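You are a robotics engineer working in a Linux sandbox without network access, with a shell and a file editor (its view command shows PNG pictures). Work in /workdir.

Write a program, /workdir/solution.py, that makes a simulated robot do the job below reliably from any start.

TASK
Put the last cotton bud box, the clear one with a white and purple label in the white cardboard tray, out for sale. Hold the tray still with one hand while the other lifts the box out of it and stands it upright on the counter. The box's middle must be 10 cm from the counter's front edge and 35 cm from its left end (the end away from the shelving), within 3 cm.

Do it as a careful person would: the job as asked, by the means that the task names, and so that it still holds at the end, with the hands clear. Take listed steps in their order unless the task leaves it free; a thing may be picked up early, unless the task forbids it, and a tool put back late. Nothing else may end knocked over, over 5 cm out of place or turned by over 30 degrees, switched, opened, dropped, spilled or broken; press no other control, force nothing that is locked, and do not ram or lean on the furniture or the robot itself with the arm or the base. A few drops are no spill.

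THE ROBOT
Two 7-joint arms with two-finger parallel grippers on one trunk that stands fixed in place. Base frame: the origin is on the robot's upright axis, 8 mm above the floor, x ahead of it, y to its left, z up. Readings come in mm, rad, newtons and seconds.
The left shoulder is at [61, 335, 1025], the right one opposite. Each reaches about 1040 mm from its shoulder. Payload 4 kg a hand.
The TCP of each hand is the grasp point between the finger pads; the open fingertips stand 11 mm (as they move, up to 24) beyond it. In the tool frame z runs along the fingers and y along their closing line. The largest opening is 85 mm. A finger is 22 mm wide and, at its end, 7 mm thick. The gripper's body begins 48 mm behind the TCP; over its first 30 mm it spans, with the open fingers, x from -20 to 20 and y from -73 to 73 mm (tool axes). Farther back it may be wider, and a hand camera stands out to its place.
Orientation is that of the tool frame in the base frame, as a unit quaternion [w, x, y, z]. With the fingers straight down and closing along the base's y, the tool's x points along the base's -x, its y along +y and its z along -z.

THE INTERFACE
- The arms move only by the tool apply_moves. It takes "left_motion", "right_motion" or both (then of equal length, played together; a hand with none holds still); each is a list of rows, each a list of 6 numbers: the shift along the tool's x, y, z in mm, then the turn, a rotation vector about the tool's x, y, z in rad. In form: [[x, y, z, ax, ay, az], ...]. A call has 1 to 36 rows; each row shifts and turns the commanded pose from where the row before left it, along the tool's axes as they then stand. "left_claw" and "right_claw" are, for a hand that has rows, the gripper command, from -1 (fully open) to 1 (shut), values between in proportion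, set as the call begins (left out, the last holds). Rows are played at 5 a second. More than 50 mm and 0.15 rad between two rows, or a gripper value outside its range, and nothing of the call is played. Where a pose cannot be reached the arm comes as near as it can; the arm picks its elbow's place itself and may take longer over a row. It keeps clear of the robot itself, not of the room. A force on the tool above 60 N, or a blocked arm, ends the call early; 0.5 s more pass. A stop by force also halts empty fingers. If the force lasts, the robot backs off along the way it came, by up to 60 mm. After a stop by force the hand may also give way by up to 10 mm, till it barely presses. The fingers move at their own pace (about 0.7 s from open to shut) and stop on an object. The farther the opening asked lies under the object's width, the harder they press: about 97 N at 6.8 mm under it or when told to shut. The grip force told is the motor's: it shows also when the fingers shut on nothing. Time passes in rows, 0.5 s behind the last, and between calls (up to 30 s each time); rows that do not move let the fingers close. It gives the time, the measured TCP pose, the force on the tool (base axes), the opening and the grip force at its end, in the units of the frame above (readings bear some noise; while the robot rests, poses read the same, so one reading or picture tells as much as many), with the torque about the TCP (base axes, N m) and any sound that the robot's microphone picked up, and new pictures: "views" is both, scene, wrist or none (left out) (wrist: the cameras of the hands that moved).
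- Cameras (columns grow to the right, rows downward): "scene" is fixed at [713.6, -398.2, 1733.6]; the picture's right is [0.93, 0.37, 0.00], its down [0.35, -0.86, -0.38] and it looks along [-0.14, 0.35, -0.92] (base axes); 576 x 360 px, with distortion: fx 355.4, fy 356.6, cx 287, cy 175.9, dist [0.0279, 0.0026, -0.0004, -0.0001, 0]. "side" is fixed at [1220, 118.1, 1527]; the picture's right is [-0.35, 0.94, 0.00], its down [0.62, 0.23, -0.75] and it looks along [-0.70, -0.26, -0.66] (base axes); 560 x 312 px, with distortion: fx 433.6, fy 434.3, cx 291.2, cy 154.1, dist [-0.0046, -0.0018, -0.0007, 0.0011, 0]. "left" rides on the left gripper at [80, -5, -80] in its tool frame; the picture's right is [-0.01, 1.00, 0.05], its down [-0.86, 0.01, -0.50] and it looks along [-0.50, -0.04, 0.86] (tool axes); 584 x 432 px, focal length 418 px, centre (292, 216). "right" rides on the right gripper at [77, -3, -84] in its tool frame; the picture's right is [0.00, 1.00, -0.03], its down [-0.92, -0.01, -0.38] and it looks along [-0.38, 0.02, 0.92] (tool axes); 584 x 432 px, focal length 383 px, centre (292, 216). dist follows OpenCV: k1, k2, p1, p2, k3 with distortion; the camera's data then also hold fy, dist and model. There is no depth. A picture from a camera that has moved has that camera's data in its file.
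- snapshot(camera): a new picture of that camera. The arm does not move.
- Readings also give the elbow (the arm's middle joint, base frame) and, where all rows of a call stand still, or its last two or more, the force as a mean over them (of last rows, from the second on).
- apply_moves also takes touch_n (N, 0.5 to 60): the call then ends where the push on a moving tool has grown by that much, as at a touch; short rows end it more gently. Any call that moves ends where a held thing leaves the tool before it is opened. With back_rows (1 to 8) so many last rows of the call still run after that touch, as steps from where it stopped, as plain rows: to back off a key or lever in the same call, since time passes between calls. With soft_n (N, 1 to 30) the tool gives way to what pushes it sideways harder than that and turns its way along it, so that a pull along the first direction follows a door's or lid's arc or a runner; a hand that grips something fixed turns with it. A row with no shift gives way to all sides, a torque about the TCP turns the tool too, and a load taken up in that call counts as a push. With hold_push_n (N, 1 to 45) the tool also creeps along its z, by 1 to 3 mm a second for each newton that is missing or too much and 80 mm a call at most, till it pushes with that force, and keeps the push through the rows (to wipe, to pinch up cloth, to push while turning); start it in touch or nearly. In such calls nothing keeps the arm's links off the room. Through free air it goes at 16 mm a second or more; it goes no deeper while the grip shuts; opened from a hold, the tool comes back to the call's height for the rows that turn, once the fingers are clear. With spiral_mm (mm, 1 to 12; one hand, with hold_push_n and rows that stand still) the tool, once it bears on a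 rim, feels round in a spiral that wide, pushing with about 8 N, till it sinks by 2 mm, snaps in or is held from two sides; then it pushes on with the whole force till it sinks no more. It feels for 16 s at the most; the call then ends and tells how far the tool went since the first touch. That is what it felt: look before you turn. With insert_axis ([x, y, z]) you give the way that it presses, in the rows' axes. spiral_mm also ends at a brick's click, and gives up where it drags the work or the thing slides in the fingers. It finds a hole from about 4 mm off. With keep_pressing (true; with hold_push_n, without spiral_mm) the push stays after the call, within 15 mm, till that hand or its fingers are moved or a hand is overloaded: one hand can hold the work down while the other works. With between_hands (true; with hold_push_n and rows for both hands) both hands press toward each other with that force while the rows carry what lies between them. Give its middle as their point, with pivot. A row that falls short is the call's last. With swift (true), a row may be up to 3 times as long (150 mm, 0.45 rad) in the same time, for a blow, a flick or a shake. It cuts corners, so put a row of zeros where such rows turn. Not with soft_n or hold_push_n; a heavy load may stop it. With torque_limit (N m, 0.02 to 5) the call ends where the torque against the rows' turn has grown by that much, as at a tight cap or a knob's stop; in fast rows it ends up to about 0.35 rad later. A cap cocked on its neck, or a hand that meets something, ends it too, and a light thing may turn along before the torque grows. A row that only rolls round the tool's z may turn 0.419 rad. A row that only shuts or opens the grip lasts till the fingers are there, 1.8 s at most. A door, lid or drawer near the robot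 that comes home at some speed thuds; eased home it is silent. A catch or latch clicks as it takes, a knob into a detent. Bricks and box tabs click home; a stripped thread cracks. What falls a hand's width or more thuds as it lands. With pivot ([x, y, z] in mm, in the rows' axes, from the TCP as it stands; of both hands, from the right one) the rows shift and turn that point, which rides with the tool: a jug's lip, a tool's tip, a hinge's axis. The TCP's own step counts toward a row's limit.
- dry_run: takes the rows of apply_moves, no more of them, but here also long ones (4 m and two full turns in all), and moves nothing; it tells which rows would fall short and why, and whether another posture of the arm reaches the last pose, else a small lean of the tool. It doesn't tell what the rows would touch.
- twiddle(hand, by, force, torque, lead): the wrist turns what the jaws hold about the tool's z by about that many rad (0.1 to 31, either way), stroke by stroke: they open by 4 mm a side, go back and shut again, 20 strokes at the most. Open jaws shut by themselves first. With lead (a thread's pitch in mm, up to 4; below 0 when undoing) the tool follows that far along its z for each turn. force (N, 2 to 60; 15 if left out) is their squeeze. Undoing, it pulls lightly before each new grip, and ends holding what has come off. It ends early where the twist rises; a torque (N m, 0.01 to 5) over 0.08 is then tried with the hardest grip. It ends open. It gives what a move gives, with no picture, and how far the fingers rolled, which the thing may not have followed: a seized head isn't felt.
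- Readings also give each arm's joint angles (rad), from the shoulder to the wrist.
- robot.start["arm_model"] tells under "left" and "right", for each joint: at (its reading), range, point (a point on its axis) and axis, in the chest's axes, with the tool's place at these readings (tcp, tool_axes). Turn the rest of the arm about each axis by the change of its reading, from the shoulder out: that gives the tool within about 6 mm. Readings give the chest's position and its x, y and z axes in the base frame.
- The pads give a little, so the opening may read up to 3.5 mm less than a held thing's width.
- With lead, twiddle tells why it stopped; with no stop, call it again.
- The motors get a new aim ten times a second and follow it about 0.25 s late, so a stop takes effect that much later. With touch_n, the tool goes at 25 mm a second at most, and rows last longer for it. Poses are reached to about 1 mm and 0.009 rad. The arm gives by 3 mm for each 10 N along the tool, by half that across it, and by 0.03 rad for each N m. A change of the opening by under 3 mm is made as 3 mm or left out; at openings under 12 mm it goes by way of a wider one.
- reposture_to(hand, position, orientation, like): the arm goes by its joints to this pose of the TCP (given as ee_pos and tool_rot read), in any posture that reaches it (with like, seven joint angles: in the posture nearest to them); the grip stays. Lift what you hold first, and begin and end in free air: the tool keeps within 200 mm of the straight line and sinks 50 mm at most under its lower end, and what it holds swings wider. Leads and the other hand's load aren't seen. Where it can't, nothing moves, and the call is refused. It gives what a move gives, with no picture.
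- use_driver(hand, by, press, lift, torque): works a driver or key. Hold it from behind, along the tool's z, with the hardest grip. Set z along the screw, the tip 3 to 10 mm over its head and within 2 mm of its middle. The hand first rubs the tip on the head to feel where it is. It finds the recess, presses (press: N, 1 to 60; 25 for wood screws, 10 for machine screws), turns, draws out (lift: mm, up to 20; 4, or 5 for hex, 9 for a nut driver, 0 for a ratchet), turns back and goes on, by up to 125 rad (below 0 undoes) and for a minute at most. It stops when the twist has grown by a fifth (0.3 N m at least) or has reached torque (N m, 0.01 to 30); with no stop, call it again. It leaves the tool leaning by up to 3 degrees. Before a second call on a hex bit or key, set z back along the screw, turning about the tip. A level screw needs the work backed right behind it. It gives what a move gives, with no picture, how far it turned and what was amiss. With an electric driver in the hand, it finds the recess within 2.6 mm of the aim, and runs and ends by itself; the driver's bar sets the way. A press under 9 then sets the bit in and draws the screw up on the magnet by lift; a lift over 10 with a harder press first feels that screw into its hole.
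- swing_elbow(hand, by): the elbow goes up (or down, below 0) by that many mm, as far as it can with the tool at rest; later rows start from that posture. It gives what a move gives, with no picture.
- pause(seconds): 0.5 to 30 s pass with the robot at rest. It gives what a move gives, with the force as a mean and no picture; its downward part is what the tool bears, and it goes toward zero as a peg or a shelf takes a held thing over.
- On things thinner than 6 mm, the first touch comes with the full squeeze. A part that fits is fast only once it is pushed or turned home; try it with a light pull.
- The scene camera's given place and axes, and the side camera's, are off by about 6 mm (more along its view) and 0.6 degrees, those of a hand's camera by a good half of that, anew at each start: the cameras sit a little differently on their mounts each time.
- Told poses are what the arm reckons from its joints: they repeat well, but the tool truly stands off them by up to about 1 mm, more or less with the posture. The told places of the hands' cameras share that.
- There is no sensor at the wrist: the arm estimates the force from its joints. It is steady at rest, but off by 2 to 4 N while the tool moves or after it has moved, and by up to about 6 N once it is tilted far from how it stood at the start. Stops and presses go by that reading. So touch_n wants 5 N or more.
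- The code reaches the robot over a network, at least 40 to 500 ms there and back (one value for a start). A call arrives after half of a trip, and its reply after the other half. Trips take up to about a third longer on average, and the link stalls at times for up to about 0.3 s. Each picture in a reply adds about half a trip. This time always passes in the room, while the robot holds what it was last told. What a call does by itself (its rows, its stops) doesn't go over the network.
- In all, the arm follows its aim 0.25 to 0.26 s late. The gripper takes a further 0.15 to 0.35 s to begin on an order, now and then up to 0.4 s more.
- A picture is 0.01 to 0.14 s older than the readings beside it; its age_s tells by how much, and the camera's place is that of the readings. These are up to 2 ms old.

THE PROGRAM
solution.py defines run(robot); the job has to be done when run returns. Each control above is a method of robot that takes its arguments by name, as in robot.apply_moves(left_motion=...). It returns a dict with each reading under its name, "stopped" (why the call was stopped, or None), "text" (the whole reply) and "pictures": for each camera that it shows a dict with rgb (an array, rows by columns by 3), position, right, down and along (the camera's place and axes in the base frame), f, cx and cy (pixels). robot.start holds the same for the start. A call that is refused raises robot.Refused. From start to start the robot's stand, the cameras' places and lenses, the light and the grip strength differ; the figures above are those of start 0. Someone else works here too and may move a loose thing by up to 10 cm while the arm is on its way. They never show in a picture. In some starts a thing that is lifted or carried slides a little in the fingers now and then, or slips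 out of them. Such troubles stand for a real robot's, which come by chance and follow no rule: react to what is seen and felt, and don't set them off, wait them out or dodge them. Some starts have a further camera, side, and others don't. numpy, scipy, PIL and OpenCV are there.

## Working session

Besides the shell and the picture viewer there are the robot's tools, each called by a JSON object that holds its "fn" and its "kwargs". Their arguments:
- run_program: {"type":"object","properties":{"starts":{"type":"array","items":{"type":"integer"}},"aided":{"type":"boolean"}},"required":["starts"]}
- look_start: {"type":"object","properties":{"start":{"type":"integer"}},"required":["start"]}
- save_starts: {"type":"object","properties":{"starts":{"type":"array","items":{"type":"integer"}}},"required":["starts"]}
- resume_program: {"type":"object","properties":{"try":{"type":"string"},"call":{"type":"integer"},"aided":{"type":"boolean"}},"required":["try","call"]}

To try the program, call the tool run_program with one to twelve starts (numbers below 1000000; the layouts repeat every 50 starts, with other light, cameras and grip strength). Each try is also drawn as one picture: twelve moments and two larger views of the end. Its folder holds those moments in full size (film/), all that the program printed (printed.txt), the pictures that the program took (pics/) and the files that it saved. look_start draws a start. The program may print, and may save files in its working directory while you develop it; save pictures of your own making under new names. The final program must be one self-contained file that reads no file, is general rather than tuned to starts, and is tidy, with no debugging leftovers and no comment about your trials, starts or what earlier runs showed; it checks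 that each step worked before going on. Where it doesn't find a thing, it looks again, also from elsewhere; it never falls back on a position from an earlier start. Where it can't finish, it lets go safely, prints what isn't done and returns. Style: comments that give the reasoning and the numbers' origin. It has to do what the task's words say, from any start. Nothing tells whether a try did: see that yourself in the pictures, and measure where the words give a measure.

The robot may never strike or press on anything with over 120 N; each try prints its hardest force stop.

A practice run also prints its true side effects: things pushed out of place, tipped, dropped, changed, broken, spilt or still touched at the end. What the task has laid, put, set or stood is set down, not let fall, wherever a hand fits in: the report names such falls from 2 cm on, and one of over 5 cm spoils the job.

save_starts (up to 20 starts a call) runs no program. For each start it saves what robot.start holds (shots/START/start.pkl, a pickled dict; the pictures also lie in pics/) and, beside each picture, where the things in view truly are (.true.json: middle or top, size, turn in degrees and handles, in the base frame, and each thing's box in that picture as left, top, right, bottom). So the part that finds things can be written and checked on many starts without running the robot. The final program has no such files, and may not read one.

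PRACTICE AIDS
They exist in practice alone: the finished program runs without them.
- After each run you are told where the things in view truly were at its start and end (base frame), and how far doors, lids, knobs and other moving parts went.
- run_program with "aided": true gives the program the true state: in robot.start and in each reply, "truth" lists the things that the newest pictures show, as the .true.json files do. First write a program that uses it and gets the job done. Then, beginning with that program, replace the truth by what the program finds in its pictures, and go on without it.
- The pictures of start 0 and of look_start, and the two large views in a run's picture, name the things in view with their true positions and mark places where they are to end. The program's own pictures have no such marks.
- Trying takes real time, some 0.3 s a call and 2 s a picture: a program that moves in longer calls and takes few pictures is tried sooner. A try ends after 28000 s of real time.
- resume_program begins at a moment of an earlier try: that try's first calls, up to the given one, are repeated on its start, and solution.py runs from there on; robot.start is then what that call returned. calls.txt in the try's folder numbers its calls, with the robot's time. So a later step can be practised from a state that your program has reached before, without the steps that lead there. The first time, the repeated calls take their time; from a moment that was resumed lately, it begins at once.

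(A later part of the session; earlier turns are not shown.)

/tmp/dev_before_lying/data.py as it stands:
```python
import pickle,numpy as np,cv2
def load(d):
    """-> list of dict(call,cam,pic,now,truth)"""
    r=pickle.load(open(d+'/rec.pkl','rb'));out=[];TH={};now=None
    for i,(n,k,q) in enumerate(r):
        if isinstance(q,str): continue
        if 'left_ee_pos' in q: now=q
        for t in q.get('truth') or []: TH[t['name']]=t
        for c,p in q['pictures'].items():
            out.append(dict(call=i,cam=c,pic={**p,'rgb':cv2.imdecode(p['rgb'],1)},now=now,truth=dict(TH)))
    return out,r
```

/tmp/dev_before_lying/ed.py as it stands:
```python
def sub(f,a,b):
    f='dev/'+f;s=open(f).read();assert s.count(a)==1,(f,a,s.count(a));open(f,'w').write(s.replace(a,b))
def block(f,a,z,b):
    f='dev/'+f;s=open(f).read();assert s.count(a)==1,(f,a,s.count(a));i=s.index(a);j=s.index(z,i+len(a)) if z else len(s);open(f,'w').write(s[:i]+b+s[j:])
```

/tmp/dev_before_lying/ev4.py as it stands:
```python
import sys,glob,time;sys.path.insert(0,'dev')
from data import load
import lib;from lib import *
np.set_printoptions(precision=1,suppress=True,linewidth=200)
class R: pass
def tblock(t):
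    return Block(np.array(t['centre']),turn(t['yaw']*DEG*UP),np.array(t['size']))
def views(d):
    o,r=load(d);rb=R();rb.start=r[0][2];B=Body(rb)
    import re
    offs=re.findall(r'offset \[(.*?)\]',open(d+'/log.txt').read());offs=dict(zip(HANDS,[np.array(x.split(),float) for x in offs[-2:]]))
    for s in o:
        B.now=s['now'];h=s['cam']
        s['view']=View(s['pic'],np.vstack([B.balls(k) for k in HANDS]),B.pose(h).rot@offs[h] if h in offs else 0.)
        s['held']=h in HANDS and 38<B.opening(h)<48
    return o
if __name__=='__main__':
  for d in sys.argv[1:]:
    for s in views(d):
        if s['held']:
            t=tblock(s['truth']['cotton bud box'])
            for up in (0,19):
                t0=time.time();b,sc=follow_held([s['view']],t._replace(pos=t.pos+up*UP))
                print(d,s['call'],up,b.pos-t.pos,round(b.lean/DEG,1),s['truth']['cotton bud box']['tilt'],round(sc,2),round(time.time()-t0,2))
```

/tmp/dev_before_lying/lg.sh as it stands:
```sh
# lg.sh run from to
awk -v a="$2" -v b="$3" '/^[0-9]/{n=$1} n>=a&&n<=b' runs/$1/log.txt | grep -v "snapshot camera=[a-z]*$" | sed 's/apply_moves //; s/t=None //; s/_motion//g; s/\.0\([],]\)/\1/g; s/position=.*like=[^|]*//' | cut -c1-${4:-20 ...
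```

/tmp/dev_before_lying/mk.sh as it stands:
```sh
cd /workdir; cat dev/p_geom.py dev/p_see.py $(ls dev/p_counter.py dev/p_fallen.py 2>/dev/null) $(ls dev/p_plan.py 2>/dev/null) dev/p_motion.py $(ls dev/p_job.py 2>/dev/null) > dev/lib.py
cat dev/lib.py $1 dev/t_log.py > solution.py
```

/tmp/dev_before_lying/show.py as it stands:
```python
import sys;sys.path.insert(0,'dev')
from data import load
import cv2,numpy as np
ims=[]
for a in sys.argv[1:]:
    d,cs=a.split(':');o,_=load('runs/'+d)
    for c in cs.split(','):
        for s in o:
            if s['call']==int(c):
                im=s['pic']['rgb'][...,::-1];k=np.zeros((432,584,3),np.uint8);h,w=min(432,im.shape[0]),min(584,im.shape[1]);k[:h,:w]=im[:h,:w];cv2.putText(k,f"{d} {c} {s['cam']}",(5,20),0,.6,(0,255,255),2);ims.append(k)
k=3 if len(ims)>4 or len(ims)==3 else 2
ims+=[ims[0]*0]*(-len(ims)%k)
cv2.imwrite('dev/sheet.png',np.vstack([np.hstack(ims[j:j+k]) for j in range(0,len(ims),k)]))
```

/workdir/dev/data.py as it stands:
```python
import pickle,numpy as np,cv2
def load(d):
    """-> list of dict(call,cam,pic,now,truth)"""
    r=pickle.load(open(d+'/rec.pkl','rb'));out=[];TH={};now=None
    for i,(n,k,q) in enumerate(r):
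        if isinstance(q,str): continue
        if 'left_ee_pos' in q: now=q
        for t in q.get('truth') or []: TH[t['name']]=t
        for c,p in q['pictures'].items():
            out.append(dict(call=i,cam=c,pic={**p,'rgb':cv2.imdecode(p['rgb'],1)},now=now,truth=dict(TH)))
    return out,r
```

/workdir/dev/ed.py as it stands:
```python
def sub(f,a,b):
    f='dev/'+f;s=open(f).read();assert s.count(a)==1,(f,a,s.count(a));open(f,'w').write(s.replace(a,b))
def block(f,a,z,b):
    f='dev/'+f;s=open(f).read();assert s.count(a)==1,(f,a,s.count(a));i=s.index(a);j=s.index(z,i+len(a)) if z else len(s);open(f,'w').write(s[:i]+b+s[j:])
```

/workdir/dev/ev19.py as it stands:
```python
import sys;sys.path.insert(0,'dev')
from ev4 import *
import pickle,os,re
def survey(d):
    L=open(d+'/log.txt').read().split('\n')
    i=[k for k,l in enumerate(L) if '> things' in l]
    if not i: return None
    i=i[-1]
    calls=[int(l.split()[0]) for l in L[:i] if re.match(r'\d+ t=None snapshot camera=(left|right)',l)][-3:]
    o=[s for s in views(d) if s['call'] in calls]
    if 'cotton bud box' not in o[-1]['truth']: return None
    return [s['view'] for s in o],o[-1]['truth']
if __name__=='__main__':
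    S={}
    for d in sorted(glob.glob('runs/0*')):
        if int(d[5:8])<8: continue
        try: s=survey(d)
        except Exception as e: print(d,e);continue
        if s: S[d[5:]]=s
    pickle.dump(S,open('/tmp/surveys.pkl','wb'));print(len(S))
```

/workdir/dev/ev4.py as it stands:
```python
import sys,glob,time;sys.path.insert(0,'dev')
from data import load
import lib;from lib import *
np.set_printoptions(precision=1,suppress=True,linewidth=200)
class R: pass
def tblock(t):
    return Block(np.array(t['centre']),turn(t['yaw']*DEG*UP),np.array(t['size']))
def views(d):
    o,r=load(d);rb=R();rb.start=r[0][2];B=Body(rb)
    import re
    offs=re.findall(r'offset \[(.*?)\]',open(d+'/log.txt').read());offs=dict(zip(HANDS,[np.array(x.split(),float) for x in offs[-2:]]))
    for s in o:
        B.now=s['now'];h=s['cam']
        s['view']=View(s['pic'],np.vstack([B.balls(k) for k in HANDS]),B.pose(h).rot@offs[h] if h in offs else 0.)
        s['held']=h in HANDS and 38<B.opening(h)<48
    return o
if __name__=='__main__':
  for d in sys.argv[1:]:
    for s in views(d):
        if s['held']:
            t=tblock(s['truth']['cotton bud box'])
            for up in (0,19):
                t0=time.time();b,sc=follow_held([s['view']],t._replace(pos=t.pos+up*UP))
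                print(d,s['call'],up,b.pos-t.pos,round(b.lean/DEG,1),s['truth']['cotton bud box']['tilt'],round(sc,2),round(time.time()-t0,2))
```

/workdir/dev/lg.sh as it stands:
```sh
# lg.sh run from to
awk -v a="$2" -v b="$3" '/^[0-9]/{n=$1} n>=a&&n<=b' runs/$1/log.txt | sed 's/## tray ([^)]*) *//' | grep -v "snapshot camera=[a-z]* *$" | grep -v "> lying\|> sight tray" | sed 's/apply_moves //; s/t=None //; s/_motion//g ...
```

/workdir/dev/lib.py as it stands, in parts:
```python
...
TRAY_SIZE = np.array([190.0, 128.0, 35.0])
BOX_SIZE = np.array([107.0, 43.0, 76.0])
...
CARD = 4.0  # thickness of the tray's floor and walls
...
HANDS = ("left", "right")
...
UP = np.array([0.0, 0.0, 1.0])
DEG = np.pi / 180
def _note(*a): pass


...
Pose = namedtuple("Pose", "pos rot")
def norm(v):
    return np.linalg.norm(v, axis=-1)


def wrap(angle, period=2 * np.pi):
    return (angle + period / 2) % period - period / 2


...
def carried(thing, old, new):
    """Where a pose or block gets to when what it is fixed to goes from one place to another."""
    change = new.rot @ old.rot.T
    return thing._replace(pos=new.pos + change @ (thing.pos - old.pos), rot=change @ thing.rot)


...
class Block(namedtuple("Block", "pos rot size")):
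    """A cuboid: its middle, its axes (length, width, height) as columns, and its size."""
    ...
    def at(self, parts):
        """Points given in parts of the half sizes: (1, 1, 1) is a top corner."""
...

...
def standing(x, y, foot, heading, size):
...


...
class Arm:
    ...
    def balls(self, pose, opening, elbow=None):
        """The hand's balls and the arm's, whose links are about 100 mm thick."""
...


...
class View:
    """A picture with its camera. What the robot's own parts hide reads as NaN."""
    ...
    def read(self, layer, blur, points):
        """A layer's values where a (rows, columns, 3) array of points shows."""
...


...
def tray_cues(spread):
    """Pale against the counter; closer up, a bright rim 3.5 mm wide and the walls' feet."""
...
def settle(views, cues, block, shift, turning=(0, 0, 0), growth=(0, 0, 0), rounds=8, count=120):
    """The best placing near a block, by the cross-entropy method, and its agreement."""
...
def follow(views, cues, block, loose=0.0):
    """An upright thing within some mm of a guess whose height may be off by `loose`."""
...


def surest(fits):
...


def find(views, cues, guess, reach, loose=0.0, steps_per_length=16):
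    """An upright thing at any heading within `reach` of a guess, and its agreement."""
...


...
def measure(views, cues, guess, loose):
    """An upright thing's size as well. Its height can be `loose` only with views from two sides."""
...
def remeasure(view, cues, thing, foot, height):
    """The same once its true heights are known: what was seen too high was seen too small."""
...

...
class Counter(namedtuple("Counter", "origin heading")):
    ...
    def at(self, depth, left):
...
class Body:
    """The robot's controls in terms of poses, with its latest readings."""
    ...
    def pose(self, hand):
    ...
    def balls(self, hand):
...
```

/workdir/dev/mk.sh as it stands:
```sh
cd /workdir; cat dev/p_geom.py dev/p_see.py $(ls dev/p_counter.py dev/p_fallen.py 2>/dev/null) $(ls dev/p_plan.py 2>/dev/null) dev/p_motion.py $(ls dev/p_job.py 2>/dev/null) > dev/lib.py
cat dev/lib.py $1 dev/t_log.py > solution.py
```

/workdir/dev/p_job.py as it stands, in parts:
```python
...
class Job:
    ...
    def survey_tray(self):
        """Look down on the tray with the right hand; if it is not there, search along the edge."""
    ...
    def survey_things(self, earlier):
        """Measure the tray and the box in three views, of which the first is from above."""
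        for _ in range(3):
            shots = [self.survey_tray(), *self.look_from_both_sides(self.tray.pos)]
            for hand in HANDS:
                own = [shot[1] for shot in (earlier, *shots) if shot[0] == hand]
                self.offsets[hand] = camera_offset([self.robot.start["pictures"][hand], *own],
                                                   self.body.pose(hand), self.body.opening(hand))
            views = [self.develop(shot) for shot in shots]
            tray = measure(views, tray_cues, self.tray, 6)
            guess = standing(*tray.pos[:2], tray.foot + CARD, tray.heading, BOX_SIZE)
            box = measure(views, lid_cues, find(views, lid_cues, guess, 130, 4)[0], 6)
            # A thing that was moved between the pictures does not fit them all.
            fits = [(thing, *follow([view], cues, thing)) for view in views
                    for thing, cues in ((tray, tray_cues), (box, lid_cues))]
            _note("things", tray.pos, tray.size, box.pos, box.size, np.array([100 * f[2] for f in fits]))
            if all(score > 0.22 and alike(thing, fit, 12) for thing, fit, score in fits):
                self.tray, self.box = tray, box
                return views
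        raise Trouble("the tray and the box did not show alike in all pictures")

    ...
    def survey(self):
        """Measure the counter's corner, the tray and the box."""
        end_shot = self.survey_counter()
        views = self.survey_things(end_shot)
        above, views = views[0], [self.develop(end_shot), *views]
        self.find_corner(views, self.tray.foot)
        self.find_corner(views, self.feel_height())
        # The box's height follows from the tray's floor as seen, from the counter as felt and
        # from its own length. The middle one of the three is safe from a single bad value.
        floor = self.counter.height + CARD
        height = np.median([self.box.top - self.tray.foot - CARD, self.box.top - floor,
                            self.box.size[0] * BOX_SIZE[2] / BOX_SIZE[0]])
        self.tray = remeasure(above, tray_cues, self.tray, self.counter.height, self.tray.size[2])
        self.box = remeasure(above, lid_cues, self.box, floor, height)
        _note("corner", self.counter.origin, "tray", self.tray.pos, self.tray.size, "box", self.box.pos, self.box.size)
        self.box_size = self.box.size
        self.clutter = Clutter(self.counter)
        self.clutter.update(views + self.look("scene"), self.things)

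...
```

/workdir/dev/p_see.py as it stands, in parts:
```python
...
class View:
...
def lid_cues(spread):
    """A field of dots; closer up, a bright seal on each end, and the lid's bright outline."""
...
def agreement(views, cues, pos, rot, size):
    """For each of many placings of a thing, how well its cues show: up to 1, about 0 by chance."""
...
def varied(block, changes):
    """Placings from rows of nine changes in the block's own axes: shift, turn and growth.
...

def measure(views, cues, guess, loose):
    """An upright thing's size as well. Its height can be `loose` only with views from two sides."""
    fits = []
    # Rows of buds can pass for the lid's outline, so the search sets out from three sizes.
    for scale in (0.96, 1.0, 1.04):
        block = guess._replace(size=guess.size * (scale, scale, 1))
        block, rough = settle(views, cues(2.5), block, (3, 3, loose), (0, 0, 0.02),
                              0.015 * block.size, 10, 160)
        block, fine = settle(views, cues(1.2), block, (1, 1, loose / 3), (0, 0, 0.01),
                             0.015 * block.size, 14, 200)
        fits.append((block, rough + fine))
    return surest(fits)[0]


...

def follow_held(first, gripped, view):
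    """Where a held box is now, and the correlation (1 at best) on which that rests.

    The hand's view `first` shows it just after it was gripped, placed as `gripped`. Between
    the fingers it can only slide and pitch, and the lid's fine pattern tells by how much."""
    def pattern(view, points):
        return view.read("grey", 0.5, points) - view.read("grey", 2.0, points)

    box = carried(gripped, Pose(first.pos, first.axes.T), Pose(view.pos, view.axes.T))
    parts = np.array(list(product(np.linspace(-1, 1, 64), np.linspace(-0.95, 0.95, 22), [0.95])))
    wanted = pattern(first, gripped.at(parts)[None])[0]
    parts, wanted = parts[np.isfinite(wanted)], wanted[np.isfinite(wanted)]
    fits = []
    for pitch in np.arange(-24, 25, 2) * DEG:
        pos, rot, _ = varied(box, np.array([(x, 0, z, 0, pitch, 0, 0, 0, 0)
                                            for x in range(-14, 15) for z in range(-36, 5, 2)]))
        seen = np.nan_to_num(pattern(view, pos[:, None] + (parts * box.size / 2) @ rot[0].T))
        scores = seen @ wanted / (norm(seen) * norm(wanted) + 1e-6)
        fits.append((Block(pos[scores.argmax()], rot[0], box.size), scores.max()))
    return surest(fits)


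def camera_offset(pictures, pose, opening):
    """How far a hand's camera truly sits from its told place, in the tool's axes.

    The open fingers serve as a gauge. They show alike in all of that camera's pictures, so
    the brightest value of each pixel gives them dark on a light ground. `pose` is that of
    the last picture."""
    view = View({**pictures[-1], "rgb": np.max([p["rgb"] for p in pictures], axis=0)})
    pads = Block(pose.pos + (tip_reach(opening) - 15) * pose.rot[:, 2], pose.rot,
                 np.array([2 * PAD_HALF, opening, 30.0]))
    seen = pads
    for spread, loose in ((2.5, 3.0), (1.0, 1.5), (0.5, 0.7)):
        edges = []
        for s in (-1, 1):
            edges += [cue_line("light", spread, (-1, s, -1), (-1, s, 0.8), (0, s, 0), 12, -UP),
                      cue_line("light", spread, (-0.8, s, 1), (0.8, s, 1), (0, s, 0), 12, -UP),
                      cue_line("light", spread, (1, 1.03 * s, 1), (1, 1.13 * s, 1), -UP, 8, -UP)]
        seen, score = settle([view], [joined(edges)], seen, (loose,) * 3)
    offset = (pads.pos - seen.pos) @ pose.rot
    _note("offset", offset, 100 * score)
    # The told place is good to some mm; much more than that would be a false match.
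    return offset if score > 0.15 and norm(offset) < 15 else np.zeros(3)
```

View /workdir/dev/sheet.png

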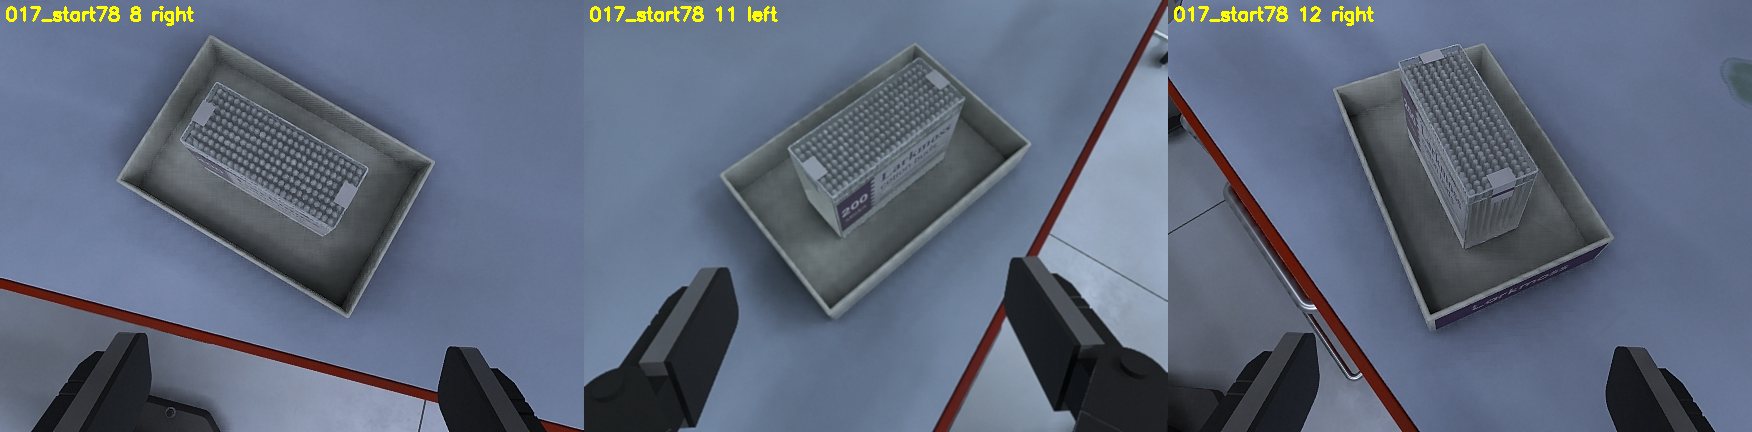

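```bash
cd /workdir && cat > dev/ev21.py <<'E'
import sys;sys.path.insert(0,'dev')
from ev19 import *
def m0(views,cues,block,loose): return measure(views,cues,block,loose)
def m1(views,cues,guess,loose):
    fits=[]
    for scale in (0.92,0.96,1,1.04,1.08):
        b=guess._replace(size=guess.size*(scale,scale,1),pos=guess.pos+(scale-1)*(guess.at(UP)-views[0].pos))
        b,r=settle(views,cues(2.5),b,(3,3,loose),(0,0,0.02),0.015*b.size,10,160)
        b,f=settle(views,cues(1.2),b,(1,1,loose/3),(0,0,0.01),0.015*b.size,14,200)
        fits.append((b,r+f))
    return surest(fits)[0]
E={}
ds=[d for d in sorted(glob.glob('runs/01[3-7]*'))][int(sys.argv[1])::2]
rng=np.random.default_rng(1)
for d in ds:
    V,T=survey(d)
    tt=tblock(T['display tray']);tb=tblock(T['cotton bud box'])
    for dz in (-30,30):
      g,sc=find(V[:1],tray_cues,standing(*(tt.pos[:2]+rng.normal(0,8,2)),tt.foot+dz,0,TRAY_SIZE),130,12)
      for m in (m0,m1):
        tray=m(V,tray_cues,g,6)
        guess=standing(*tray.pos[:2],tray.foot+CARD,tray.heading,BOX_SIZE)
        box=m(V,lid_cues,find(V,lid_cues,guess,40,4)[0],6)
        e=np.r_[tray.size-tt.size[[1,0,2]],tray.top-tt.top,box.size[:2]-tb.size[:2],box.top-tb.top]
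        E.setdefault(m.__name__,[]).append(e)
        if abs(e).max()>5 or abs(e[5])>2: print(d,dz,m.__name__,round(g.top-tt.top),round(sc,2),e,flush=True)
for k,e in E.items(): e=np.array(e);print(k,len(e),e.mean(0),e.std(0),abs(e).max(0))
E
export OMP_NUM_THREADS=1 OPENBLAS_NUM_THREADS=1; (python3 dev/ev21.py 0 > /tmp/a0 2>&1 & python3 dev/ev21.py 1 > /tmp/a1 2>&1; wait); cat /tmp/a0 /tmp/a1
```

```text
runs/016_start71 -30 m0 0 0.66 [ 3.9  2.2  0.1 -5.2  1.   0.5 -1.4]
runs/016_start71 -30 m1 0 0.66 [ 4.   2.3  0.  -5.2  1.1  0.5 -1.4]
runs/016_start71 30 m0 0 0.66 [ 3.9  2.2 -0.2 -5.2  1.   0.5 -1.4]
runs/016_start71 30 m1 0 0.66 [ 3.9  2.3 -0.2 -5.2  0.9  0.5 -1.4]
runs/017_start77 -30 m0 2 0.68 [-0.6 -1.  -0.   0.9  0.2 -2.8  0.9]
runs/017_start77 -30 m1 2 0.68 [-0.6 -1.  -0.   0.9  0.1 -2.8  0.9]
runs/017_start77 30 m0 2 0.68 [-0.6 -1.  -0.1  0.9  0.1 -2.8  1. ]
runs/017_start77 30 m1 2 0.68 [-0.6 -1.  -0.1  0.9  0.2 -3.   1. ]
runs/017_start79 -30 m0 -3 0.69 [ 0.3 -0.1 -0.  -0.7  0.6 -2.6 -0.9]
runs/017_start79 -30 m1 -3 0.69 [ 0.3 -0.1 -0.  -0.7  0.6 -2.6 -0.9]
runs/017_start79 30 m0 -3 0.69 [ 0.3 -0.1  0.  -0.7  0.6 -2.6 -0.9]
runs/017_start79 30 m1 -3 0.69 [ 0.3 -0.1  0.  -0.7  0.6 -2.6 -0.9]
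runs/017_start93 -30 m0 3 0.7 [-2.3 -1.7 -1.1  2.8  0.6 -3.3  1.5]
runs/017_start93 -30 m1 3 0.7 [-2.3 -1.7 -1.1  2.8  0.6 -3.3  1.5]
runs/017_start93 30 m0 3 0.7 [-2.2 -1.7 -1.   2.7  0.5 -3.3  1.5]
runs/017_start93 30 m1 3 0.7 [-2.2 -1.7 -1.   2.7  0.5 -3.3  1.5]
runs/017_start99 -30 m0 -3 0.7 [-0.7  2.2  0.7  1.8 -0.1 -3.   1.2]
runs/017_start99 -30 m1 -3 0.7 [-0.6  2.2  1.1  1.7 -0.1 -3.   1.2]
runs/017_start99 30 m0 -3 0.7 [-0.7  2.1  0.7  1.8 -0.1 -3.   1.2]
runs/017_start99 30 m1 -3 0.7 [-0.7  2.2  0.5  1.8 -0.1 -3.   1.2]
m0 40 [-0.   0.4 -0.1 -0.3  0.5  0.   0.3] [1.5 1.1 0.6 2.1 0.5 1.5 1.4] [3.9 2.2 1.2 5.2 1.5 3.3 2.6]
m1 40 [-0.   0.4 -0.1 -0.4  0.5  0.   0.3] [1.5 1.1 0.7 2.1 0.6 1.5 1.4] [4.  2.3 1.3 5.2 1.5 3.3 2.6]
runs/013_start5 -30 m0 -3 0.72 [-2.5 -2.2  0.9  5.  -0.4  0.7  4.8]
runs/013_start5 -30 m1 -3 0.72 [-2.5 -2.3  0.5  5.1 -0.4  0.7  4.7]
runs/013_start5 30 m0 -3 0.72 [-2.5 -2.3  1.   5.  -0.4  0.7  4.7]
runs/013_start5 30 m1 -3 0.72 [-2.5 -2.2  0.5  5.  -0.4  0.7  4.7]
runs/016_start53 -30 m0 5 0.69 [-2.1 -1.9 -1.1  2.  -1.2 -3.1  2.5]
runs/016_start53 -30 m1 5 0.69 [-2.1 -1.9 -1.1  2.  -1.2 -3.1  2.5]
runs/016_start53 30 m0 5 0.69 [-2.1 -1.8 -1.1  2.  -1.2 -3.1  2.5]
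runs/016_start53 30 m1 5 0.69 [-2.1 -1.8 -1.1  2.  -1.2 -3.2  2.4]
runs/017_start78 -30 m0 -5 0.7 [-3.4 -1.3  0.9  5.3 -1.3 -2.6  2.3]
runs/017_start78 -30 m1 -5 0.7 [-3.5 -1.3  0.8  5.3 -1.3 -2.5  2.2]
runs/017_start78 30 m0 -5 0.7 [-3.4 -1.3  1.2  5.2 -1.3 -2.5  2.2]
runs/017_start78 30 m1 -5 0.7 [-3.3 -1.3  0.9  5.2 -1.2 -2.5  2.1]
runs/017_start80 -30 m0 -6 0.7 [-3.8 -0.8  1.2  5.4 -1.8 -1.7  4.4]
runs/017_start80 -30 m1 -6 0.7 [-3.8 -0.9  0.8  5.4 -1.8 -1.8  4.4]
runs/017_start80 30 m0 -6 0.7 [-3.8 -0.8  0.9  5.3 -1.7 -1.7  4.3]
runs/017_start80 30 m1 -6 0.7 [-3.8 -0.9  0.6  5.4 -1.7 -1.8  4.4]
runs/017_start90 -30 m0 9 0.7 [ 1.2  1.8 -1.  -2.1  0.7  2.1  0.8]
runs/017_start90 -30 m1 9 0.7 [ 1.2  1.8 -0.8 -2.1  0.7  2.1  0.8]
runs/017_start90 30 m0 9 0.7 [ 1.2  1.8 -1.  -2.1  0.7  2.1  0.8]
runs/017_start90 30 m1 9 0.7 [ 1.2  1.8 -1.  -2.1  0.7  2.1  0.8]
m0 38 [-0.5  0.1 -0.   0.3  0.2  0.2  0.8] [1.6 1.1 0.8 2.4 0.9 1.3 1.8] [3.8 2.3 1.3 5.4 2.4 3.1 4.8]
m1 38 [-0.5  0.1 -0.   0.4  0.2  0.2  0.8] [1.6 1.1 0.7 2.4 0.9 1.3 1.8] [3.8 2.3 1.3 5.4 2.3 3.2 4.7]
```

```bash
cd /workdir && cat > dev/ev22.py <<'E'
import sys;sys.path.insert(0,'dev')
from ev19 import *
d='runs/017_start78'
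o,r=load(d);rb=R();rb.start=r[0][2];B=Body(rb)
offs={'left':np.array([-2.4,4.7,-.4]),'right':np.array([4.6,0,-.7])}
V=[]
for s in o:
    if s['call'] in (8,11,12):
        B.now=s['now'];h=s['cam'];V.append(View(s['pic'],np.vstack([B.balls(k) for k in HANDS]),B.pose(h).rot@offs[h]));T=s['truth']
tt=tblock(T['display tray']);print(tt.pos,tt.size)
g=standing(703.8,-209.6,794-17.5,tt.heading+np.pi/2,TRAY_SIZE)
for scale in (0.9,0.93,0.96,1,1.04,1.08):
  for ray in (0,1):
    b=g._replace(size=g.size*(scale,scale,1),pos=g.pos+ray*(scale-1)*(g.at(UP)-V[0].pos))
    b,r=settle(V,tray_cues(2.5),b,(3,3,6),(0,0,0.02),0.015*b.size,10,160)
    b,f=settle(V,tray_cues(1.2),b,(1,1,2),(0,0,0.01),0.015*b.size,14,200)
    print(scale,ray,b.pos,b.size,round(r,2),round(f,2))
for v in V:
    b,s=follow([v],tray_cues,standing(*tt.pos[:2],tt.foot,tt.heading+np.pi/2,tt.size[[1,0,2]]));print(b.pos-tt.pos,s)
E
python3 dev/ev22.py; python3 - <<'E'
import sys,glob,re;sys.path.insert(0,'dev')
import pickle
for d in sorted(glob.glob('/workdir/runs/017*')):
    r=pickle.load(open(d+'/rec.pkl','rb'));TH={}
    for n,k,q in r:
        if not isinstance(q,str):
            for t in q.get('truth') or []: TH[t['name']]=t
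    L=open(d+'/log.txt').read()
    print(d[-11:],TH['cotton bud box']['size'],re.findall(r'> corner.*box \[.*?\] (.*)',L))
E
```

```text
[ 703. -209.  802.] [125. 186.  34.]
0.9 0 [ 700.6 -210.1  778.3] [168.1 118.   35.2] 0.36 0.37
0.9 1 [ 700.1 -210.5  823.7] [170.6 119.2  34.9] 0.2 0.22
0.93 0 [ 702.1 -204.9  779.6] [177.9 117.6  35. ] 0.36 0.39
0.93 1 [ 704.2 -208.7  806.5] [182.8 123.9  34.8] 0.39 0.41
0.96 0 [ 704.2 -208.7  806.3] [182.9 123.9  35.1] 0.39 0.41
0.96 1 [ 704.2 -208.7  806.4] [182.9 123.9  35.1] 0.39 0.41
1 0 [ 704.2 -208.7  806.5] [182.9 124.   34.7] 0.38 0.41
1 1 [ 704.2 -208.7  806.5] [182.9 124.   34.7] 0.38 0.41
1.04 0 [ 710.9 -208.1  781.1] [199.7 136.8  35. ] 0.42 0.42
1.04 1 [ 710.9 -208.1  781.3] [199.6 136.7  34.9] 0.42 0.42
1.08 0 [ 708.5 -214.6  781.6] [212.5 136.4  35.4] 0.39 0.39
1.08 1 [ 711.1 -208.   780.8] [200.2 137.   34.8] 0.42 0.42
[ 3.5 -0.3  0. ] 0.687323291755312
[-2.3 -0.5  0. ] 0.6126122734396781
[2.7 2.9 0. ] 0.5243916858003799
017_start74 [109.0, 44.0, 77.0] ['[109.4  45.4  77.8]']
017_start77 [107.0, 43.0, 76.0] ['[107.3  44.2  76.1]']
017_start78 [105.0, 42.0, 74.0] ['[106.   43.8  73.7]']
017_start79 [107.0, 43.0, 76.0] ['[107.8  44.4  75.4]']
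017_start80 [105.0, 42.0, 74.0] ['[105.6  43.3  73.9]']
017_start81 [107.0, 43.0, 76.0] ['[107.3  44.5  76.3]']
017_start83 [107.0, 43.0, 76.0] ['[107.2  44.3  75.6]']
017_start87 [107.0, 43.0, 76.0] ['[107.3  44.5  77.3]']
017_start90 [109.0, 44.0, 78.0] ['[110.   45.8  79.6]']
017_start93 [109.0, 44.0, 77.0] ['[108.1  44.5  77.8]']
017_start96 [107.0, 43.0, 76.0] ['[107.3  43.7  76.2]']
017_start99 [105.0, 42.0, 75.0] ['[106.4  40.6  75.1]']
```

```bash
cd /workdir && cat > dev/ev21.py <<'E'
import sys;sys.path.insert(0,'dev')
from ev19 import *
def triangulate(views, cues, guess, reach):
    fits = [find([view], cues, guess, reach, 8) for view in views]
    rays = np.array([block.at(UP) - view.pos for view, (block, _) in zip(views, fits)])
    across = np.eye(3) - rays[:, :, None] * rays[:, None] / norm(rays)[:, None, None] ** 2
    eyes = np.array([view.pos for view in views])[:, :, None]
    top = np.linalg.solve(across.sum(0), (across @ eyes).sum(0))
    miss = norm((across @ (top - eyes))[..., 0]).max()
    b=fits[0][0]
    return b._replace(pos=top[:,0]-b.size[2]/2*UP), miss, min(f[1] for f in fits), max(abs(wrap(f[0].heading-b.heading,np.pi)) for f in fits)/DEG
E=[]
ds=[d for d in sorted(glob.glob('runs/01[1-7]*'))][int(sys.argv[1])::2]
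rng=np.random.default_rng(1)
for d in ds:
    V,T=survey(d)
    tt=tblock(T['display tray']);tb=tblock(T['cotton bud box'])
    for dz in (rng.choice((-30,30)),):
        g,sc=find(V[:1],tray_cues,standing(*(tt.pos[:2]+rng.normal(0,8,2)),tt.foot+dz,0,TRAY_SIZE),130,12)
        t0=time.time()
        tray,m1,s1,h1=triangulate(V,tray_cues,g,24)
        guess=standing(*tray.pos[:2],tray.foot+CARD,tray.heading,BOX_SIZE)
        box,m2,s2,h2=triangulate(V,lid_cues,guess,60)
        t1=time.time()-t0
        b2=remeasure(V[0],lid_cues,box,tb.foot,tb.size[2]);t2=remeasure(V[0],tray_cues,tray,tt.foot,35)
        e=np.r_[tray.at(UP)-tt.at(UP),box.at(UP)-tb.at(UP),box.top-tray.foot-4-tb.size[2],m1,m2,h1,h2,100*s1,100*s2,b2.size[:2]-tb.size[:2],t2.size[:2]-tt.size[[1,0]],t1]
        E.append(e)
        if abs(e[:9]).max()>5 or abs(e[14])>2: print(d,e,flush=True)
e=np.array(E);print(len(e),e.mean(0),e.std(0),e.min(0),e.max(0),sep='\n')
E
export OMP_NUM_THREADS=1 OPENBLAS_NUM_THREADS=1; (python3 dev/ev21.py 0 > /tmp/a0 2>&1 & python3 dev/ev21.py 1 > /tmp/a1 2>&1; wait); cat /tmp/a0 /tmp/a1
```

```text
runs/013_start16 [-2.8  0.8  5.4 -2.5  0.6  5.1 -0.9  2.2  1.7  0.1  0.3 52.1 49.2  0.3  1.4 -0.9 -0.5  1. ]
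27
[-0.1  0.3 -0.2 -0.2  0.5  0.6  1.   1.4  1.3  0.3  0.3 58.4 48.7  0.5  1.3  0.   0.1  1. ]
[1.1 0.9 2.1 1.  0.9 1.8 1.  0.7 0.7 0.2 0.2 3.2 2.7 0.5 0.3 0.7 0.5 0. ]
[-2.8 -1.6 -4.3 -2.5 -1.3 -2.4 -0.9  0.2  0.3  0.1  0.  48.6 41.6 -0.5  0.7 -1.2 -0.8  1. ]
[ 2.4  2.1  5.4  1.8  2.5  5.1  2.7  3.1  3.1  0.7  0.7 62.8 53.9  1.2  1.7  1.1  1.3  1.1]
runs/013_start5 [-1.1 -1.8  5.  -0.9 -1.1  4.4 -0.1  1.1  0.7  0.3  0.5 58.1 52.7  1.1  1.5  0.3 -0.2  1. ]
runs/016_start53 [-0.4 -0.9  5.2 -0.1 -0.3  5.1 -0.6  1.7  1.6  0.7  0.9 57.6 46.   0.5  1.4  1.2  0.1  1. ]
26
[-0.1  0.5  0.4 -0.1  0.6  0.8  0.6  1.3  1.1  0.3  0.4 58.9 48.7  0.5  1.2 -0.  -0.2  1. ]
[1.  0.9 2.3 0.9 0.7 1.9 0.8 0.7 0.6 0.2 0.2 2.9 1.7 0.4 0.4 0.9 0.6 0. ]
[-2.4 -1.8 -3.1 -1.9 -1.1 -2.4 -0.9  0.3  0.3  0.1  0.  53.4 45.7 -0.5  0.6 -1.7 -1.1  0.9]
[ 3.4  1.8  5.2  2.8  1.7  5.1  2.4  3.2  2.5  1.   0.9 64.  52.7  1.4  1.8  2.2  1.5  1.1]
```

```bash
cd /workdir && python3 - <<'E'
import sys;sys.path.insert(0,'dev')
from ed import *
block('p_see.py','def measure(views','def follow_held','''def triangulate(views, cues, guess, reach):
    """An upright thing with its top where the views' lines of sight to it meet.

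    None if they don't meet, as when the thing was moved between the pictures."""
    blocks, scores = zip(*(find([view], cues, guess, reach, 8) for view in views))
    eyes = np.array([view.pos for view in views])
    rays = np.array([block.at(UP) for block in blocks]) - eyes
    across = np.array([np.eye(3) - np.outer(ray, ray) / (ray @ ray) for ray in rays])
    top = np.linalg.solve(across.sum(0), np.einsum("vij,vj->i", across, eyes))
    misses = norm(np.einsum("vij,vj->vi", across, top - eyes))
    # Each camera's place is good to about 3 mm.
    if min(scores) < 0.25 or misses.max() > 8:
        return None
    return blocks[0]._replace(pos=top - guess.size[2] / 2 * UP)


def measure(view, cues, thing, foot, height):
    """The place, length and width of an upright thing whose heights are known."""
    fits = []
    # Rows of buds can pass for the lid's outline, so the search sets out from three sizes.
    for scale in (0.96, 1.0, 1.04):
        block = standing(*thing.pos[:2], foot, thing.heading, [*scale * thing.size[:2], height])
        growth = block.size * (0.015, 0.015, 0)
        block, rough = settle([view], cues(2.5), block, (3, 3, 0), (0, 0, 0.02), growth, 10, 160)
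        block, fine = settle([view], cues(1.2), block, (1, 1, 0), (0, 0, 0.01), growth, 14, 200)
        fits.append((block, rough + fine))
    return surest(fits)[0]


''')
sub('p_see.py','for x in range(-14, 15) for z in range(-36, 5, 2)','for x in range(-30, 31) for z in range(-36, 5, 2)')
block('p_job.py','''        """Measure the tray and the box in three views''','''        for _ in range(3):''','''        """Place the tray and the box by three views, of which the first is from above."""
''')
block('p_job.py','''            tray = measure(views, tray_cues, self.tray, 6)''','''                self.tray, self.box = tray, box''','''            tray = triangulate(views, tray_cues, self.tray, 36)
            box = tray and triangulate(views, lid_cues,
                                       standing(*tray.pos[:2], tray.foot + CARD, 0, BOX_SIZE), 130)
            _note("things", tray and tray.pos, box and box.pos)
            if box:
''')
block('p_job.py','''        # The box's height follows from''','''        _note("corner"''','''        # The cameras' error in height is the same for the rim and the lid, so it drops out of
        # the box's height. The tray's varies by a mm or so, which is less than they can tell.
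        ground, height = self.counter.height, self.box.top - self.tray.foot - CARD
        self.tray = measure(above, tray_cues, self.tray, ground, TRAY_SIZE[2])
        self.box = measure(above, lid_cues, self.box, ground + CARD, height)
''')
sub('p_job.py','''        for _ in range(3):
            shots = [self.survey_tray()''','''        for _ in range(4):
            shots = [self.survey_tray()''')
E
sh dev/mk.sh; grep -n "def survey_things" -A 22 dev/p_job.py; cat > dev/ev23.py <<'E'
import sys;sys.path.insert(0,'dev')
from ev4 import *
for d in sys.argv[1:]:
    first=None
    for s in views(d):
        if not s['held']: 
            if s['cam'] in HANDS: first=None
            continue
        t=tblock(s['truth']['cotton bud box'])
        if first is None: first=s['view'],t;continue
        t0=time.time();b,sc=follow_held(*first,s['view'])
        print(d,s['call'],b.pos-t.pos,round(b.lean/DEG,1),s['truth']['cotton bud box']['tilt'],round(sc,2),round(time.time()-t0,2))
E
python3 dev/ev23.py runs/017_start93 runs/016_start71
```

```text
118:    def survey_things(self, earlier):
119-        """Place the tray and the box by three views, of which the first is from above."""
120-        for _ in range(4):
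121-            shots = [self.survey_tray(), *self.look_from_both_sides(self.tray.pos)]
122-            for hand in HANDS:
123-                own = [shot[1] for shot in (earlier, *shots) if shot[0] == hand]
124-                self.offsets[hand] = camera_offset([self.robot.start["pictures"][hand], *own],
125-                                                   self.body.pose(hand), self.body.opening(hand))
126-            views = [self.develop(shot) for shot in shots]
127-            tray = triangulate(views, tray_cues, self.tray, 36)
128-            box = tray and triangulate(views, lid_cues,
129-                                       standing(*tray.pos[:2], tray.foot + CARD, 0, BOX_SIZE), 130)
130-            _note("things", tray and tray.pos, box and box.pos)
131-            if box:
132-                self.tray, self.box = tray, box
133-                return views
134-        raise Trouble("the tray and the box did not show alike in all pictures")
135-
136-    def feel_height(self):
137-        """The counter's height, by touching it with the left fingertips where the box is to stand."""
138-        body, seen = self.body, self.counter.height
139-        rot = aim(body.arms["left"].bearing(self.goal), 35 * DEG)
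140-        below = tip_reach(FULL_OPENING) * abs(rot[2, 2]) + PAD_HALF * abs(rot[2, 0])
runs/017_start93 40 [ 0.1 -0.5 -0.4] 0.0 0 0.97 1.38
runs/017_start93 42 [-0.8 27.2  1.4] 4.0 0 0.81 1.36
runs/017_start93 55 [ 0.  -0.1  0.2] 0.0 0 0.99 1.28
runs/017_start93 57 [ 0.4  0.1 -0.1] 0.0 0 0.98 1.3
runs/016_start71 38 [-0.  -0.6  0.5] 0.0 0 0.95 1.14
runs/016_start71 40 [ 0.2  0.7 -0. ] 0.0 3 0.92 1.12
```

```bash
cd /workdir && python3 dev/show.py 017_start93:38,42; grep -n "^4[0-4] " runs/017_start93/log.txt | cut -c1-250
```

```text
61:40 t=None snapshot camera=left
63:41 t=99.7 apply_moves left_motion=20 | l [698.6, 180.9, 904.7] F[0.7, 0.5, -2.2] w43.7 g19.3 ##  box ([699.0, 158.0, 854.0], -86.0, 0)
64:42 t=None snapshot camera=left
66:43 t=102.1 apply_moves left_motion=2 | l [699.1, 178.7, 915.0] F[-2.0, 1.8, -0.1] w43.7 g18.1 ##  box ([699.0, 159.0, 863.0], -86.0, 4)
67:44 t=104.2 apply_moves left_motion=9 touch_n=6 | l [700.1, 178.3, 908.5] F[0.5, 0.6, -0.2] w43.7 g18.8 !! stopped in row 6 (left hand): the force on the tool changed by as much as was asked; the commanded pose now lies on the row's line, as far al
```

View /workdir/dev/sheet.png

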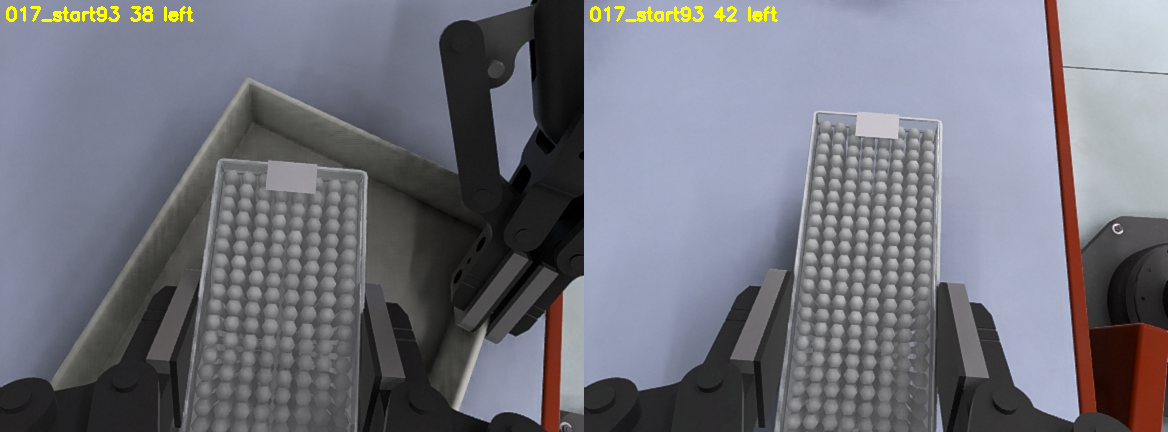

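```bash
cd /workdir && python3 - <<'E'
import sys;sys.path.insert(0,'dev')
from ed import *
block('p_see.py','''    fits = []
    for pitch in np.arange(-24''','def camera_offset','''    fits = []
    for pitch in np.arange(-24, 25, 2) * DEG:
        pos, rot, size = varied(box, np.array([(x, 0, z, 0, pitch, 0, 0, 0, 0)
                                               for x in range(-30, 31) for z in range(-36, 5, 2)]))
        seen = np.nan_to_num(pattern(view, pos[:, None] + (parts * box.size / 2) @ rot[0].T))
        likeness = seen @ wanted / (norm(seen) * norm(wanted) + 1e-6)
        # The rows of buds repeat, so the lid's ends have to tell which row is which.
        scores = likeness + agreement([view], lid_cues(2.5), pos, rot, size)
        fits.append((Block(pos[scores.argmax()], rot[0], box.size), scores.max()))
    return surest(fits)


''')
sub('p_see.py','''"""Where a held box is now, and the correlation (1 at best) on which that rests.''','''"""Where a held box is now, and how well it fits there: over 1 at best, about 0 by chance.''')
E
sh dev/mk.sh; export OMP_NUM_THREADS=1 OPENBLAS_NUM_THREADS=1; (python3 dev/ev23.py runs/017* runs/012* >/tmp/a0 & python3 dev/ev23.py runs/016* runs/013* runs/011* > /tmp/a1; wait); cat /tmp/a0 /tmp/a1 | python3 -c "
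import sys,re,numpy as np
S=[]
for l in sys.stdin:
    e=np.array(re.search(r'\[(.*)\]',l).group(1).split(),float);a=l.split(']')[1].split();S.append(float(a[2]))
    if abs(e).max()>2.5 or abs(float(a[0])-float(a[1]))>2.5 or 'start93' in l or float(a[2])<1: print(l.strip())
print(len(S),np.percentile(S,[0,5,50,100]))"
```

```text
runs/017_start77 35 [ 1.1 -2.1 -0.7] 6.3 2 1.31 1.46
runs/017_start79 41 [-0.4 -3.  -1.3] 4.2 0 1.4 1.39
runs/017_start81 35 [ 0.5 -3.3 -2.3] 3.8 0 1.39 1.76
runs/017_start90 33 [ 0.9 -2.7 -1.6] 3.9 0 1.42 1.6
runs/017_start93 40 [ 0.1 -0.5 -0.4] 0.0 0 1.47 1.74
runs/017_start93 42 [0.6 1.9 3.3] 2.0 0 1.19 1.7
runs/017_start93 55 [ 0.  -0.1  0.2] 0.0 0 1.49 1.57
runs/017_start93 57 [ 0.4  0.1 -0.1] 0.0 0 1.49 1.61
runs/012_start18 38 [-0.4  0.3  4.1] 2.1 0 1.23 1.53
runs/012_start18 52 [3.2 0.8 0.3] 0.6 0 1.37 1.49
runs/016_start53 60 [-0.7 -3.8 -2.1] 4.0 0 1.4 1.63
runs/016_start63 34 [ 0.3 -3.  -2.1] 4.0 0 1.39 1.69
runs/016_start67 33 [ 1.8 -2.3 -1.7] 3.9 0 1.28 1.59
runs/016_start71 38 [ 1.3 -2.9 -1.4] 4.0 0 1.23 1.66
runs/013_start16 59 [ 0.6 -2.9  1.5] 2.2 0 1.36 1.51
runs/013_start35 34 [-1.  -2.5  1.1] 4.0 9 1.33 2.09
runs/013_start35 36 [-1.4 -3.3  2.8] 2.0 5 1.21 2.05
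runs/013_start5 59 [ 1.4 -4.1 -0.5] 0.3 0 1.39 1.55
runs/013_start5 61 [11.6 -6.4 -3.2] 23.8 3 1.05 1.54
runs/011_start1 39 [-0.  -2.8 -2. ] 3.9 0 1.3 1.27
runs/011_start12 46 [ 0.  -0.3  0.5] 0.0 29 1.03 1.72
runs/011_start12 48 [ 0.9 -0.5 -0.5] 1.9 28 0.93 1.71
runs/011_start25 49 [ 1.  -1.7 -0.3] 2.6 0 1.31 1.67
99 [0.93  1.109 1.38  1.54 ]
```

```bash
cd /workdir && cat > dev/ev23.py <<'E'
import sys;sys.path.insert(0,'dev')
from ev4 import *
def fh(first, gripped, view):
    box = carried(gripped, Pose(first.pos, first.axes.T), Pose(view.pos, view.axes.T))
    parts = np.array(list(product(np.linspace(-1, 1, 64), np.linspace(-0.95, 0.95, 22), [0.95])))
    P=lambda v,p:[v.read('grey',s,p) for s in (0.5,2,7)]
    a,b,c=[x[0] for x in P(first,gripped.at(parts)[None])];ok=np.isfinite(a);parts=parts[ok];w1=(a-b)[ok];w2=(b-c)[ok]
    F=[]
    for pitch in np.arange(-24, 25, 2) * DEG:
        pos, rot, size = varied(box, np.array([(x, 0, z, 0, pitch, 0, 0, 0, 0) for x in range(-30, 31) for z in range(-36, 5, 2)]))
        a,b,c=P(view, pos[:, None] + (parts * box.size / 2) @ rot[0].T);s1=np.nan_to_num(a-b);s2=np.nan_to_num(b-c)
        l1=s1@w1/(norm(s1)*norm(w1)+1e-6);l2=s2@w2/(norm(s2)*norm(w2)+1e-6);ag=agreement([view], lid_cues(2.5), pos, rot, size)
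        F.append([(Block(pos[s.argmax()],rot[0],box.size),s.max()) for s in (l1,l1+.3*ag,l1+.3*l2,l1+l2)])
    return [surest(f) for f in zip(*F)]
for d in sys.argv[1:]:
    first=None
    for s in views(d):
        if not s['held']: 
            if s['cam'] in HANDS: first=None
            continue
        t=tblock(s['truth']['cotton bud box'])
        if first is None: first=s['view'],t;continue
        R_=fh(*first,s['view']);tl=s['truth']['cotton bud box']['tilt']
        e=np.array([(norm(b.pos-t.pos),b.lean/DEG-tl) for b,_ in R_])
        if abs(e).max()>2.5: print(d,s['call'],tl,e[:,0],e[:,1],[round(x[1],2) for x in R_],flush=True)
E
export OMP_NUM_THREADS=1 OPENBLAS_NUM_THREADS=1; (python3 dev/ev23.py runs/017* runs/012* runs/011_start1 >/tmp/a0 & python3 dev/ev23.py runs/016* runs/013*  > /tmp/a1; wait); cat /tmp/a0 /tmp/a1 | sed 's/np.float[0-9]*//g'
```

```text
runs/017_start77 35 2 [1.3 1.3 2.5 6.6] [-1.1 -1.1  4.3 10.3] [(0.87), (1.0), (0.91), (1.05)]
runs/017_start79 41 0 [0.9 0.9 0.9 3.3] [0.4 0.4 0.4 4.2] [(0.96), (1.09), (1.06), (1.31)]
runs/017_start83 34 2 [2.  2.  2.  5.2] [0.2 0.2 0.2 4.2] [(0.77), (0.91), (0.86), (1.09)]
runs/017_start90 35 0 [1.  1.  1.  2.6] [0.7 0.7 0.7 4.5] [(0.93), (1.07), (1.01), (1.24)]
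runs/017_start93 42 0 [27.3  3.9 27.3 27.3] [4. 2. 4. 4.] [(0.81), (0.85), (0.93), (1.23)]
runs/017_start99 37 0 [2.2 3.3 3.3 3.3] [0. 2. 2. 2.] [(0.95), (1.08), (1.11), (1.5)]
runs/012_start12 39 0 [2.3 4.3 2.3 7.5] [2.4 4.4 2.4 8.4] [(0.79), (0.92), (0.89), (1.16)]
runs/012_start18 38 0 [4.1 4.1 4.1 3.1] [2.1 2.1 2.1 1.8] [(0.8), (0.93), (0.93), (1.22)]
runs/012_start18 54 0 [2.7 1.1 1.2 1.2] [1.8 2.3 0.6 0.6] [(0.95), (1.03), (1.21), (1.82)]
runs/016_start53 62 0 [1.  1.  1.  4.1] [0.  0.  0.  3.8] [(0.95), (1.07), (1.08), (1.39)]
runs/016_start54 37 0 [0.8 0.8 0.8 3.9] [0.2 0.2 0.2 4. ] [(0.96), (1.12), (1.22), (1.84)]
runs/016_start63 34 0 [3.7 3.7 3.7 1.7] [4. 4. 4. 2.] [(0.91), (1.06), (0.97), (1.09)]
runs/016_start69 35 0 [3.5 3.5 1.8 1.8] [4.2 4.2 2.1 2.1] [(0.89), (1.03), (0.99), (1.23)]
runs/016_start71 40 3 [0.7 2.8 2.8 5.9] [-3.   1.1  1.1  5.2] [(0.92), (1.04), (1.06), (1.42)]
runs/013_start16 61 0 [0.9 3.  3.  3. ] [1. 4. 4. 4.] [(0.95), (1.03), (1.07), (1.4)]
runs/013_start26 62 2 [4. 4. 4. 4.] [4.4 4.4 4.4 4.4] [(0.9), (1.05), (1.06), (1.42)]
runs/013_start35 34 9 [2.9 2.9 2.9 5. ] [-5. -5. -5. -7.] [(0.83), (0.98), (1.11), (1.77)]
runs/013_start35 36 5 [4.5 4.5 4.5 4.5] [-3. -3. -3. -3.] [(0.75), (0.88), (1.01), (1.63)]
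runs/013_start35 38 4 [19.6  2.   4.   3.5] [-2. -2. -4. -2.] [(0.66), (0.77), (0.76), (1.05)]
runs/013_start35 41 8 [19.3  1.1  4.4  4.4] [-6.2 -2.3 -7.3 -7.3] [(0.66), (0.79), (0.78), (1.1)]
runs/013_start35 43 7 [19.   1.3  4.1  4.1] [-5.3 -1.3 -6.4 -6.4] [(0.66), (0.79), (0.78), (1.09)]
runs/013_start35 45 7 [1.9 1.9 1.9 3.9] [-1.4 -1.4 -1.4 -3.4] [(0.66), (0.8), (0.79), (1.1)]
runs/013_start5 61 3 [13.6 13.6 13.6 13.6] [20.8 20.8 20.8 20.8] [(0.61), (0.74), (0.8), (1.23)]
```

```bash
cd /workdir && sh dev/lg.sh 013_start5 54 68 190; python3 dev/show.py 013_start5:57,59,61
```

```text
   > sight box [ 780 -222  824] 100 0.0 1 48.8
   > grasp left 51 12 52.0
55 left=11 touch_n=8 | l [780, -222, 862] w85 g0.0 ##  box ([781, -219, 824], -80, 0)
56 left=2 left_claw=0.07 | l [780, -222, 864] w44 g51 ##  box ([781, -220, 824], -70, 0)
58 left=5 | l [780, -222, 905] w43 g42 ##  box ([780, -221, 865], -70, 0)
   > route 8.7
59 snapshot camera=left ##  box ([781, -220, 866], -70, 0)
   > in hand [ 780 -222  865] 0.3 95.51445
60 left=19 | l [783, 93, 878] w42 g34 ##  box ([784, 94, 836], -28, 3)
   > in hand [801  84 834] 11 59.690243
62 left=4 | l [776, 97, 877] w42 g34 ##  box ([768, 102, 836], -28, 9)
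63 left=9 touch_n=6 | l [775, 97, 868] w42 g34 !! stopped in row 8 (left hand): TOUCH ##  box ([768, 102, 828], -28, 9)
64 left=2 left_claw=-1.0 | l [775, 97, 868] w85 g0.1 ##  box ([775, 98, 820], -28, 0)
65 left=3 | l [771, 98, 911] w85 g0.0
   > sight box [776  96  819] 152 0.0 1 49.6
67 right=2 right_claw=0.34 | r [697, -257, 822] w27 g0.0
68 right=9 | r [665, -341, 853] w27 g0.2
```

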